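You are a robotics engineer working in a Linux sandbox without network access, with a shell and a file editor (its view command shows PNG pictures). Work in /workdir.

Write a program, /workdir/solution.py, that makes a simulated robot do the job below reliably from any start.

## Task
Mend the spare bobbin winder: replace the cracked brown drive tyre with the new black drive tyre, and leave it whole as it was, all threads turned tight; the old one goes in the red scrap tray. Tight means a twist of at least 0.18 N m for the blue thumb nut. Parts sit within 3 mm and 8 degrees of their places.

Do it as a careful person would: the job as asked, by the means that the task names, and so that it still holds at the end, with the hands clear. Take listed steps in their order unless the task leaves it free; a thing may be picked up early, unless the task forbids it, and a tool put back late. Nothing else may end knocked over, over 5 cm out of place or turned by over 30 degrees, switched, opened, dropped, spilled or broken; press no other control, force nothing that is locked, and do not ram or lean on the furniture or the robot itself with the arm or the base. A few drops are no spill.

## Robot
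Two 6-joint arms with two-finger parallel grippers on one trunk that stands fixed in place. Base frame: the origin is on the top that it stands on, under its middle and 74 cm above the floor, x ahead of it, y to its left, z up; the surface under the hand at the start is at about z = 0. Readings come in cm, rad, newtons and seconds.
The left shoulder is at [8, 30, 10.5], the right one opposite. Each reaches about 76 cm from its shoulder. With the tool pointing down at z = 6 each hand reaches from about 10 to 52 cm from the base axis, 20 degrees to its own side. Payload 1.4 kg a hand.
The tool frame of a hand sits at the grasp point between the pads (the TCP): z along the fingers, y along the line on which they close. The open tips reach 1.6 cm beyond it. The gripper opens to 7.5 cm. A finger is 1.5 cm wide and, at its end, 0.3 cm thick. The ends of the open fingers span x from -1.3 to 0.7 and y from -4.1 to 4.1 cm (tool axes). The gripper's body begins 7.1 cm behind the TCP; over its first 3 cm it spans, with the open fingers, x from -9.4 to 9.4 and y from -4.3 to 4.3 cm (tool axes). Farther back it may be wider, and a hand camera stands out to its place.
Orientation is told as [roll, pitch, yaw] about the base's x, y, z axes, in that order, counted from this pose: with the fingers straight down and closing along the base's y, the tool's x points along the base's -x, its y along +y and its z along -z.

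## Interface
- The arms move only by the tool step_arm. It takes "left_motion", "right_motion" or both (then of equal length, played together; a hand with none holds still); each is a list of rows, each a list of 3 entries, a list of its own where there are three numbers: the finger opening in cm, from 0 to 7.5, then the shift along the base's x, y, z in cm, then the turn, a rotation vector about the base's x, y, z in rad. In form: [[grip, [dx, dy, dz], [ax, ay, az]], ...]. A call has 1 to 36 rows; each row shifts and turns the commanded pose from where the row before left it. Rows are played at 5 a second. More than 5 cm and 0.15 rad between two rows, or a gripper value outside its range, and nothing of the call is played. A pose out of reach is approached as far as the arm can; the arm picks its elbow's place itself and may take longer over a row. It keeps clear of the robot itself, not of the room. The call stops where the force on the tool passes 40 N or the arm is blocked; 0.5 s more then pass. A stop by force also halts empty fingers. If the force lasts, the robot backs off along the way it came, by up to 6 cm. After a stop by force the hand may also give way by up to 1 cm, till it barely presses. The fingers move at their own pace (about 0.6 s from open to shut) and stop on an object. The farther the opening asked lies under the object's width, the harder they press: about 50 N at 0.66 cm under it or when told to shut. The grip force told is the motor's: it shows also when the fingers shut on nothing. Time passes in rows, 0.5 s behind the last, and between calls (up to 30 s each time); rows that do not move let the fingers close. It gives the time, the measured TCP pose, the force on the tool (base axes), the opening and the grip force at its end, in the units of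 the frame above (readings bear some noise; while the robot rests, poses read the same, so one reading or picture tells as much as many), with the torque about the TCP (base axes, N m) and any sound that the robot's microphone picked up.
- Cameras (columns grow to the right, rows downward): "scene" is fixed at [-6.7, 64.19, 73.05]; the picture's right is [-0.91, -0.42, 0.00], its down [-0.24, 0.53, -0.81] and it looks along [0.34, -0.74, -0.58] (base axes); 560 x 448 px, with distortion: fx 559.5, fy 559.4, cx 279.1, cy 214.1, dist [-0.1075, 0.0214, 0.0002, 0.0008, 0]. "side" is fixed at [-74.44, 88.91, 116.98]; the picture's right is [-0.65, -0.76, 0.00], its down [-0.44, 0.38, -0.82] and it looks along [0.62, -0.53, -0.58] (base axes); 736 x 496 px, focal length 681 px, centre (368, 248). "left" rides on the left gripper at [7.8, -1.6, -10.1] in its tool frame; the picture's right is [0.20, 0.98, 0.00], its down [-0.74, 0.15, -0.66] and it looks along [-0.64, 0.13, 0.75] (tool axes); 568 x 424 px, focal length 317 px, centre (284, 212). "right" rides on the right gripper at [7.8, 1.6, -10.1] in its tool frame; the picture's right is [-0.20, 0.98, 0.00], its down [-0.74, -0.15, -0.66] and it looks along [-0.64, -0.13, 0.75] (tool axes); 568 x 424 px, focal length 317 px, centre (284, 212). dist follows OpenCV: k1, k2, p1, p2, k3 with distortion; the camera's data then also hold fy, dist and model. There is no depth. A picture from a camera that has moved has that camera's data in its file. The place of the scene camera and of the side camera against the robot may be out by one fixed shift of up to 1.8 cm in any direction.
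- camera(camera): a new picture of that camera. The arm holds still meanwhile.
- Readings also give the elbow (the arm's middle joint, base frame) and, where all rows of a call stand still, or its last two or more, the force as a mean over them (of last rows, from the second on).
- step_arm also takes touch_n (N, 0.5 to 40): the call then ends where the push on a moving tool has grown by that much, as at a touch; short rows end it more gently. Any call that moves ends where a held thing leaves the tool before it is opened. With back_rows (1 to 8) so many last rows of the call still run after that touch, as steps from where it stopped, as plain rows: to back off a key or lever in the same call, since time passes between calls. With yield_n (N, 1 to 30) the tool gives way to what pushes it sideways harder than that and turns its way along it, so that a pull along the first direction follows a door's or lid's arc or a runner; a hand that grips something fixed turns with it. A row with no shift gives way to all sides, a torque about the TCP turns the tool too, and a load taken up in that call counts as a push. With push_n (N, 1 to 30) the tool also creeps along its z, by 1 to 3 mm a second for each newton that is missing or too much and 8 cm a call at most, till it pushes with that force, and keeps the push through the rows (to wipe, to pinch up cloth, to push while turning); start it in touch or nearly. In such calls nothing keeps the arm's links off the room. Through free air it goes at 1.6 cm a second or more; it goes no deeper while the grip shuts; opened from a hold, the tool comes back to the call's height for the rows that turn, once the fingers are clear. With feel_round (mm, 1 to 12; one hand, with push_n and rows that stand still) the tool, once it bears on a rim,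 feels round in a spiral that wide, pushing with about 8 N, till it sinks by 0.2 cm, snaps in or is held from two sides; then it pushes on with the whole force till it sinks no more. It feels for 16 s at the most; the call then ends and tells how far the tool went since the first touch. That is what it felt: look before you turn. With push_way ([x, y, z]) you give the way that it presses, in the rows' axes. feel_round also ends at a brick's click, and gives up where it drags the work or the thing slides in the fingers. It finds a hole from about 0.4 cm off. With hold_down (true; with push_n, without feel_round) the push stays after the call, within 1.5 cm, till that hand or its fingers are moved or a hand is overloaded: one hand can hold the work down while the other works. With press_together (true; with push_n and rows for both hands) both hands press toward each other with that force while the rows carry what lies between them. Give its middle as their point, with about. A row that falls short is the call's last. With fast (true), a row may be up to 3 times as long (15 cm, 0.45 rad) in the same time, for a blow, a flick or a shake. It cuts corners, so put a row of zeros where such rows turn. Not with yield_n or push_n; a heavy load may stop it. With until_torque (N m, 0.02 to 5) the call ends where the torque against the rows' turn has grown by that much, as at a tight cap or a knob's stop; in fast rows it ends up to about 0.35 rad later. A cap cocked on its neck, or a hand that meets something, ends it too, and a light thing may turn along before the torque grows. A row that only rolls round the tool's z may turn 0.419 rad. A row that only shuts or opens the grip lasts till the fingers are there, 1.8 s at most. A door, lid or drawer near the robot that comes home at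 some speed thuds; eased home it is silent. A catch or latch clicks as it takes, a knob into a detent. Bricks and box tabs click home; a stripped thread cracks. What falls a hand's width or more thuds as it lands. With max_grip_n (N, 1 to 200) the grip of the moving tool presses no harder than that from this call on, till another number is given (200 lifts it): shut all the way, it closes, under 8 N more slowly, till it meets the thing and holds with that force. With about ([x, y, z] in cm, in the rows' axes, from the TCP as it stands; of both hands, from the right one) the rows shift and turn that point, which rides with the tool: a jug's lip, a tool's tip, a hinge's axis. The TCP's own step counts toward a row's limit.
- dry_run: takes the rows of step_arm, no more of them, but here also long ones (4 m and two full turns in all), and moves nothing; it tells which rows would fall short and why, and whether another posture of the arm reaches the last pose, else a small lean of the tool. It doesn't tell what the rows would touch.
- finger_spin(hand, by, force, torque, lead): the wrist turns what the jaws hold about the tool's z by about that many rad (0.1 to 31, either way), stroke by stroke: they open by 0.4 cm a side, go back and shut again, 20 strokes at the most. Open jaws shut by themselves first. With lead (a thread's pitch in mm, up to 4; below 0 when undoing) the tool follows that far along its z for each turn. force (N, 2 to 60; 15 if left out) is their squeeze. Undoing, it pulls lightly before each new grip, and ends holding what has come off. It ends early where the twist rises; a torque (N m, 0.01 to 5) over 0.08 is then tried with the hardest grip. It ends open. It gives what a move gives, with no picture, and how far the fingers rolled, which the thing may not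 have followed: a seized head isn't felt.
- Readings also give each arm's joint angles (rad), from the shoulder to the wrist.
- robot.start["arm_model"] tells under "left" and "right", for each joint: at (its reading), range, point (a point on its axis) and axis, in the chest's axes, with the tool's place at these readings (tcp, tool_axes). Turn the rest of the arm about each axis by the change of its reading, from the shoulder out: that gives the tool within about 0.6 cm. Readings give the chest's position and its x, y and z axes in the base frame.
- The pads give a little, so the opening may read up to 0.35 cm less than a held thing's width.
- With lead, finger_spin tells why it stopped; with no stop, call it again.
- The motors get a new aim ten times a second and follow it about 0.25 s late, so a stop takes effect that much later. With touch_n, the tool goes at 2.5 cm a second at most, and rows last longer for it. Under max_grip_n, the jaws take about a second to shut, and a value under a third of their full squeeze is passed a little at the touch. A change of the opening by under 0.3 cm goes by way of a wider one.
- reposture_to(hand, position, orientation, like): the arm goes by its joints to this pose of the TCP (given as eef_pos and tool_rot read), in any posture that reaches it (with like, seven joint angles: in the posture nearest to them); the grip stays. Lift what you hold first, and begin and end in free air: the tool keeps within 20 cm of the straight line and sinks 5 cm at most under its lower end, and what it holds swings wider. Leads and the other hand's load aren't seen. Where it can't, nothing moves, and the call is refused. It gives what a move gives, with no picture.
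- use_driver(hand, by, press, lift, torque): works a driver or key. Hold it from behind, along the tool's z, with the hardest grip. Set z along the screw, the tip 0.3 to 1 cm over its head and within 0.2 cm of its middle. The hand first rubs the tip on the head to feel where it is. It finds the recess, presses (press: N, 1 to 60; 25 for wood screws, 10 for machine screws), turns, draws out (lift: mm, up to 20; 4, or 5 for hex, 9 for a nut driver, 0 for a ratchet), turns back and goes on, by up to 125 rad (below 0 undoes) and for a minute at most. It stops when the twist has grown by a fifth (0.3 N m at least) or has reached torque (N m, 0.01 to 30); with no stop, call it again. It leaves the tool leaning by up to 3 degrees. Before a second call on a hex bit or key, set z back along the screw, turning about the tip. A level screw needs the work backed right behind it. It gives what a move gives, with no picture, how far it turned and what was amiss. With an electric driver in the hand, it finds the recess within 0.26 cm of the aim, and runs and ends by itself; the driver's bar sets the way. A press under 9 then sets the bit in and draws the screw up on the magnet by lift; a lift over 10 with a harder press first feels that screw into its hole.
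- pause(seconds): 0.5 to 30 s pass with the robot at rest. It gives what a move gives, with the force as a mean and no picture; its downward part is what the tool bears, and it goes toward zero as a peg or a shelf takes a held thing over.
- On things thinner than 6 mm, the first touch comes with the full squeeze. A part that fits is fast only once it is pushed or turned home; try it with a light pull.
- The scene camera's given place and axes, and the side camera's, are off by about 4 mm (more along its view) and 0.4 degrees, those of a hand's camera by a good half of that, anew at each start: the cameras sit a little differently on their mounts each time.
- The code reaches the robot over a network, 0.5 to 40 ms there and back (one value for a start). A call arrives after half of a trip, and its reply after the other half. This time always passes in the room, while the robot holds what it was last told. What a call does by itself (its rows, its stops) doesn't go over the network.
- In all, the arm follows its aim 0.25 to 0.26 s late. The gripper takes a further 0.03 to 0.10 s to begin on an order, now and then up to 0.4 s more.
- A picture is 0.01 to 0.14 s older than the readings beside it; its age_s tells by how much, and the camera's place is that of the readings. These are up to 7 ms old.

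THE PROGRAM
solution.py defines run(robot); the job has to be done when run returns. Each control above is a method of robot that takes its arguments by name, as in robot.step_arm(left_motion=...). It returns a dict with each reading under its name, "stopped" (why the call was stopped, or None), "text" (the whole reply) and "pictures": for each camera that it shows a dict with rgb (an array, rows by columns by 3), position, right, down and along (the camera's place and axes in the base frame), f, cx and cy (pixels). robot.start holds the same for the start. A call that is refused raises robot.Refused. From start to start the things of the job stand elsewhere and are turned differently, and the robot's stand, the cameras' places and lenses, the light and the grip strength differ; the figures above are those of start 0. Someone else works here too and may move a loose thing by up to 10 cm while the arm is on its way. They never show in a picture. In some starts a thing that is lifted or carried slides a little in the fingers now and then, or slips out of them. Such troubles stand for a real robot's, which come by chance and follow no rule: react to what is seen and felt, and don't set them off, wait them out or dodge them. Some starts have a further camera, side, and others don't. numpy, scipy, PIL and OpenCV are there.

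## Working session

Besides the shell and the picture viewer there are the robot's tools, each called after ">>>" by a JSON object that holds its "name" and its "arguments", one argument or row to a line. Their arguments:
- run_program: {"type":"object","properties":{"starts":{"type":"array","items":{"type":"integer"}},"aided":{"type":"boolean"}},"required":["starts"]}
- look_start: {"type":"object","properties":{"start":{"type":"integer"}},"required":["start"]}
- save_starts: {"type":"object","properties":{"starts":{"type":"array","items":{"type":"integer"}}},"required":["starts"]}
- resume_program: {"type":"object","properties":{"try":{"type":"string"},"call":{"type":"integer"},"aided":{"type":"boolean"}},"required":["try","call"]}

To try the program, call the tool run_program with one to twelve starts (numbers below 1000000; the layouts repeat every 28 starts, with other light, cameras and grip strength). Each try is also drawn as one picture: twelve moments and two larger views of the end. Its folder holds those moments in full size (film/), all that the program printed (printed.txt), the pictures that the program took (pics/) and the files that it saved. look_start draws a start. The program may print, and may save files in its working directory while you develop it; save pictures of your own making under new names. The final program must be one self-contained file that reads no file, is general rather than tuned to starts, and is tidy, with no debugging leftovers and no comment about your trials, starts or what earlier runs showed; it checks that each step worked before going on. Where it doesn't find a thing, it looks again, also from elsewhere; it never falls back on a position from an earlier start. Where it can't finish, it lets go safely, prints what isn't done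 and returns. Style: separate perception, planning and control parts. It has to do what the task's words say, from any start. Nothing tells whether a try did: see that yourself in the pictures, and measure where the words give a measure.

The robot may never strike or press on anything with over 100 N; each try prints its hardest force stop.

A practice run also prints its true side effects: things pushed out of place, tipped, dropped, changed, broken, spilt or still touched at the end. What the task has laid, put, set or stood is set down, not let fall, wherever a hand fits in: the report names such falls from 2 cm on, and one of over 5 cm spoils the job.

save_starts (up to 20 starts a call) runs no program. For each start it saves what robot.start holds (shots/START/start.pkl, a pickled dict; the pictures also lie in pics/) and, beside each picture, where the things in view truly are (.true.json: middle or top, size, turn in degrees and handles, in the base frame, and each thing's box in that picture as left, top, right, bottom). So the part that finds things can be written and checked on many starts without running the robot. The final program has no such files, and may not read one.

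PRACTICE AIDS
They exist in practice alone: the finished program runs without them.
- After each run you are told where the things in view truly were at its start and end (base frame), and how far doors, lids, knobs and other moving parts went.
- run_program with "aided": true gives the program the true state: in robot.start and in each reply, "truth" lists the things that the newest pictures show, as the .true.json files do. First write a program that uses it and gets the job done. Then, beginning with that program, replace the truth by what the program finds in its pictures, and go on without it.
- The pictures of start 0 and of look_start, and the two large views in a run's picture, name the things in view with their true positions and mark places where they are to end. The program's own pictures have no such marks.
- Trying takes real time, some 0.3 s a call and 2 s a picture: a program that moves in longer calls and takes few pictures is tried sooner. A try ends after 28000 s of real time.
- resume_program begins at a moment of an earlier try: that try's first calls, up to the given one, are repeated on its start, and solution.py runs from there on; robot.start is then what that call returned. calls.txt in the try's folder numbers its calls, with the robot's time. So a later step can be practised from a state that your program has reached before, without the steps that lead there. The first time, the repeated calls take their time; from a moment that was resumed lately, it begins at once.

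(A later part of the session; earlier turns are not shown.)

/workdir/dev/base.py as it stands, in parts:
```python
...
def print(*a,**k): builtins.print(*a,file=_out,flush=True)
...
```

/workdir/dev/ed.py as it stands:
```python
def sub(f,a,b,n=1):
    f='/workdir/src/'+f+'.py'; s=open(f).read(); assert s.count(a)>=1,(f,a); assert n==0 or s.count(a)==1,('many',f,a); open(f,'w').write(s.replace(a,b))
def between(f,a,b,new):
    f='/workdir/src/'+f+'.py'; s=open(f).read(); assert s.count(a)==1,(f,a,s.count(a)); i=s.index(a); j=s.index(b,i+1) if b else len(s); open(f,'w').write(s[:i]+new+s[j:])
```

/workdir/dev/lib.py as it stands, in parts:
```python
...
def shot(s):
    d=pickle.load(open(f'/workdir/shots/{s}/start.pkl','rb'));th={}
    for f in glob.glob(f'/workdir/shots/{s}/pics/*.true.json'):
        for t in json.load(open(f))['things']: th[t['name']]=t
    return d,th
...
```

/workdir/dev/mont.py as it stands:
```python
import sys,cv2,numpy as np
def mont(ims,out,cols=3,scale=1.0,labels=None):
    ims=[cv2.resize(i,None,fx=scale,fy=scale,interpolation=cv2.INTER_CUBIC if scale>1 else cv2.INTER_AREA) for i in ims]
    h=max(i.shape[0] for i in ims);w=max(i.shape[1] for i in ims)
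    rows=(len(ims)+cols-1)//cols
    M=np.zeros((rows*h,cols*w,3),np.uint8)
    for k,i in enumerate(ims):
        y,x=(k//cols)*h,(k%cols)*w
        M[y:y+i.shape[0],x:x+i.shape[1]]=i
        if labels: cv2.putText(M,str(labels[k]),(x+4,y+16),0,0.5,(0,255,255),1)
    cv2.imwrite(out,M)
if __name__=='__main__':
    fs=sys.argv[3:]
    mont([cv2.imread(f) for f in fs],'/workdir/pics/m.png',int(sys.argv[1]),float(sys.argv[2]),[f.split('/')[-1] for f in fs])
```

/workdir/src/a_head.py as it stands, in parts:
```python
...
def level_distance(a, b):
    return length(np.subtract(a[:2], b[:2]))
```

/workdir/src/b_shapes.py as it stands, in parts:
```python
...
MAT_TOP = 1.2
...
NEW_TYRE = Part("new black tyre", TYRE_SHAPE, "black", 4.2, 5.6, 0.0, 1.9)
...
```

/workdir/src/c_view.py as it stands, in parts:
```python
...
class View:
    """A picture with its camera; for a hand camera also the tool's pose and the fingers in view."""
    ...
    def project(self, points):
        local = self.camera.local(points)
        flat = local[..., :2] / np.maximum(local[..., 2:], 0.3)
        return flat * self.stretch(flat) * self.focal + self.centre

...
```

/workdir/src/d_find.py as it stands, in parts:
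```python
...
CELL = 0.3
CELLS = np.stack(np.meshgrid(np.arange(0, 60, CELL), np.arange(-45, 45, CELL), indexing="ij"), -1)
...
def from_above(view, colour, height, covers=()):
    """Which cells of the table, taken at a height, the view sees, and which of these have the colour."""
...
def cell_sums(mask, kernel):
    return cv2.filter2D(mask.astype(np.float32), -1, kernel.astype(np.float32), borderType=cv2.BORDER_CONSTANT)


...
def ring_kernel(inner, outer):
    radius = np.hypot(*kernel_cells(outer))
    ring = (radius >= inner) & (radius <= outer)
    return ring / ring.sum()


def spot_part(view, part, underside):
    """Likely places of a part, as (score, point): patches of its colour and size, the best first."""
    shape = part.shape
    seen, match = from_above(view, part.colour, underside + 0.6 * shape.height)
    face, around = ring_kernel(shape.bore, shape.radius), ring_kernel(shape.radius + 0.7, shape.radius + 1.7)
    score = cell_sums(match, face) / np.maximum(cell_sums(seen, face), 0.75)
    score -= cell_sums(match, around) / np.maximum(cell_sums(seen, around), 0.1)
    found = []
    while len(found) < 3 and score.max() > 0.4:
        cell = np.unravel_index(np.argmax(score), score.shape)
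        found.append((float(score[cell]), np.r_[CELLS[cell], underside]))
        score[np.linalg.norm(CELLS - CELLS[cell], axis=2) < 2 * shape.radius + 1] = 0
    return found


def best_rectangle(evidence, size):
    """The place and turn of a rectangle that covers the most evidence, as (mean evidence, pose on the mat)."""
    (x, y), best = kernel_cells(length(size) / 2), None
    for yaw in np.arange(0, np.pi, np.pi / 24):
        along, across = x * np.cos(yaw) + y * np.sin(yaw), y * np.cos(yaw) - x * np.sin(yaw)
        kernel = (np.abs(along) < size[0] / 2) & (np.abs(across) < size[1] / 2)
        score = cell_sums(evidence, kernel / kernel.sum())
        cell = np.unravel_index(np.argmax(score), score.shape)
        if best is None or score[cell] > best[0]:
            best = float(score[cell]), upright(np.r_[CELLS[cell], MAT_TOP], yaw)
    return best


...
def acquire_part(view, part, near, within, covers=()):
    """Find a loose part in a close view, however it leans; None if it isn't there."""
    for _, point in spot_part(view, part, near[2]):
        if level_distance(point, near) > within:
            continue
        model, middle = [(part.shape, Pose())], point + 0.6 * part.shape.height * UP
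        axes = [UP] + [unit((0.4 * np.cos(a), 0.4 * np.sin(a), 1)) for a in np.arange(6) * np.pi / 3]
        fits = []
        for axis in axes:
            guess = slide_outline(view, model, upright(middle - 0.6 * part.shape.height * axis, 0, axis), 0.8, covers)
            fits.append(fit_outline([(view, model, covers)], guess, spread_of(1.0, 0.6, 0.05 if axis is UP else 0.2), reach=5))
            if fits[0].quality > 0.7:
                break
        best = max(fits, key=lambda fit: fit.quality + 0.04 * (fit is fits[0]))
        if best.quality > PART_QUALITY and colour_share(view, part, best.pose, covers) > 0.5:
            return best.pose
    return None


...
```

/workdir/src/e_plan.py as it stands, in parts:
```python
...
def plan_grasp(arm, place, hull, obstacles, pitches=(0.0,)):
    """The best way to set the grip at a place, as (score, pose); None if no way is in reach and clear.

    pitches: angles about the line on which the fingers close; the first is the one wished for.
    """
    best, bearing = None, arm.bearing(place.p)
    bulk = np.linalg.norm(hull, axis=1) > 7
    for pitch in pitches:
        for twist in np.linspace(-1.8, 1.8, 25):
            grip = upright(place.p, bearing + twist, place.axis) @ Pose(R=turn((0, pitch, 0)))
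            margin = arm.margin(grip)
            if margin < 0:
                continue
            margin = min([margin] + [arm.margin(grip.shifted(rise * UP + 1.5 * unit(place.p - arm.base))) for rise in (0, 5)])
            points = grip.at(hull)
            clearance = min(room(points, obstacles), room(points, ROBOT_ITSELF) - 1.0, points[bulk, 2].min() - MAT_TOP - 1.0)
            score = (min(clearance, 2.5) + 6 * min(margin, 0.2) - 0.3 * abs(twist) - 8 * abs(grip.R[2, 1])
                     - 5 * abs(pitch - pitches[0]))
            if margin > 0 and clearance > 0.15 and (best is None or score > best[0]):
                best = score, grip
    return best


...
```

```bash
cd /workdir && python - <<'E'
exec(open('dev/ed.py').read())
sub('e_plan','- 5 * abs(pitch - pitches[0])','- 10 * abs(pitch - pitches[0])')
between('d_find','def spot_part','def best_rectangle','''def cells_near(point, radius):
    return np.linalg.norm(CELLS - point[:2], axis=2) < radius


def spot_part(view, part, underside, region=True):
    """Likely places of a part in a region of cells, as (score, point): patches of its colour and size, the best first."""
    shape = part.shape
    seen, match = from_above(view, part.colour, underside + 0.6 * shape.height)
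    face, around = ring_kernel(shape.bore, shape.radius), ring_kernel(shape.radius + 0.7, shape.radius + 1.7)
    score = cell_sums(match, face) / np.maximum(cell_sums(seen, face), 0.75)
    score = region * (score - cell_sums(match, around) / np.maximum(cell_sums(seen, around), 0.1))
    found = []
    while len(found) < 3 and score.max() > 0.3:
        cell = np.unravel_index(np.argmax(score), score.shape)
        found.append((float(score[cell]), np.r_[CELLS[cell], underside]))
        score[cells_near(CELLS[cell], 2 * shape.radius + 1)] = 0
    return found


def mat_region(bare_mat, margin):
    """The cells within a margin of the mat, whose outline is drawn round its large bare patches."""
    solid = cv2.morphologyEx(bare_mat.astype(np.uint8), cv2.MORPH_OPEN, np.ones((11, 11), np.uint8))
    if not solid.any():
        return np.ones_like(bare_mat)
    outside = cv2.fillConvexPoly(np.ones_like(solid), cv2.convexHull(cv2.findNonZero(solid)), 0)
    return CELL * cv2.distanceTransform(outside, cv2.DIST_L2, 5) <= margin


''')
sub('d_find','''    for _, point in spot_part(view, part, near[2]):
        if level_distance(point, near) > within:
            continue
''','''    for _, point in spot_part(view, part, near[2], cells_near(near, within)):
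''')
E
cat > dev/t_tyre.py <<'E'
exec(open('/workdir/dev/lib.py').read())
ims=[]
for s in range(28):
    d,th=shot(s); t=th['black drive tyre']['centre']; out=f'{s:2d} {t} '
    for cam in ('scene','side'):
        v=View(d['pictures'][cam]); g=from_above(v,'green',MAT_TOP)[1]; R=mat_region(g,5)
        out+=' | '+' '.join(f'{sc:.2f}'+('*' if level_distance(p,t)<3.5 else f'({p[0]:.0f},{p[1]:.0f})') for sc,p in spot_part(v,NEW_TYRE,MAT_TOP,R))
        if cam=='scene':
            px=v.project(np.dstack([CELLS,np.full(CELLS.shape[:2],1.2)])).astype(np.float32)
            im=cv2.remap(np.ascontiguousarray(v.rgb[:,:,::-1]),px,None,cv2.INTER_LINEAR); im[~mat_region(g,0)]//=2; ims.append(np.ascontiguousarray(im[::-1,::-1]))
    print(out)
mont(ims,'/workdir/pics/m.png',6,0.8,[str(i) for i in range(28)])
E
python dev/t_tyre.py
```

```text
 0 [17.3, 2.5, 1.6]  | 0.86* 0.50(35,0) | 0.93* 0.39(51,8) 0.35(13,-25)
 1 [23.9, -11.2, 1.8]  | 0.89* | 0.79* 0.48(35,13) 0.30(40,7)
 2 [18.9, -15.5, 1.8]  | 0.87* 0.36(38,18) | 0.88* 0.45(38,14)
 3 [27.2, -11.2, 1.8]  | 0.90* 0.33(23,6) 0.31(35,12) | 0.88* 0.37(22,6)
 4 [21.7, -16.1, 1.8]  | 0.91* 0.50(44,16) | 0.82* 0.32(46,9)
 5 [14.5, 12.7, 1.8]  | 0.97* 0.33(8,-22) | 0.89* 0.49(44,-24) 0.45(31,-26)
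 6 [20.6, -13.1, 1.8]  | 0.92* 0.35(51,-42) 0.35(41,3) | 0.93* 0.69(34,-44) 0.64(30,1)
 7 [23.3, -13.5, 1.8]  | 0.90* | 0.85*
 8 [14.2, -12.3, 1.8]  | 0.85* | 0.54(16,1) 0.52(19,-8) 0.49(26,10)
 9 [20.4, -8.2, 1.8]  | 0.93* 0.30(37,-2) | 0.84* 0.52(14,-35) 0.47(44,4)
10 [21.7, 9.8, 1.8]  | 0.97* | 0.86* 0.30(42,7)
11 [16.1, -13.4, 1.8]  | 0.95* | 0.72* 0.58(39,8) 0.45(45,5)
12 [19.1, -13.3, 1.8]  | 0.90* 0.56(33,14) 0.35(38,10) | 0.93* 0.42(34,21)
13 [20.3, 0.1, 1.8]  | 0.90* | 0.82*
14 [11.7, 5.7, 1.6]  | 0.84* 0.54(38,9) 0.40(37,-1) | 0.81* 0.71(34,1) 0.52(40,-3)
15 [16.4, -19.6, 1.8]  | 0.87* 0.46(14,-38) 0.37(9,-31) | 0.72*
16 [28.5, -13.4, 1.8]  | 0.91* 0.54(52,3) | 0.78* 0.39(45,3)
17 [11.3, 2.0, 1.3]  | 0.95* 0.38(47,9) | 0.91* 0.51(35,10) 0.33(11,-34)
18 [25.5, -13.4, 1.8]  | 0.88* | 0.94* 0.47(36,13) 0.39(29,13)
19 [22.9, -14.1, 1.8]  | 0.91* 0.53(37,5) 0.32(47,-3) | 0.90* 0.62(31,10) 0.52(44,17)
20 [18.9, 12.9, 1.5]  | 0.63* 0.51(32,18) 0.42(50,23) | 0.88*
21 [18.1, 8.6, 1.8]  | 0.88* 0.54(35,14) | 0.93* 0.50(32,19) 0.41(39,20)
22 [21.4, 0.8, 1.8]  | 0.89* 0.51(47,17) 0.45(28,10) | 0.87*
23 [23.4, 11.6, 1.8]  | 0.96* 0.70(38,-0) 0.45(18,-11) | 0.85* 0.30(46,-30)
24 [25.4, 11.6, 1.8]  | 0.89* | 0.86* 0.30(47,-29)
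25 [25.1, 9.8, 1.8]  | 0.73(51,-5) 0.68(52,4) 0.55* | 0.64(45,5) 0.46(50,10) 0.42(52,-7)
26 [16.2, 8.5, 1.7]  | 0.88* 0.46(44,11) | 0.61(30,17) 0.55* 0.38(22,17)
27 [15.9, -3.6, 1.7]  | 0.87* | 0.73* 0.34(30,4)
```

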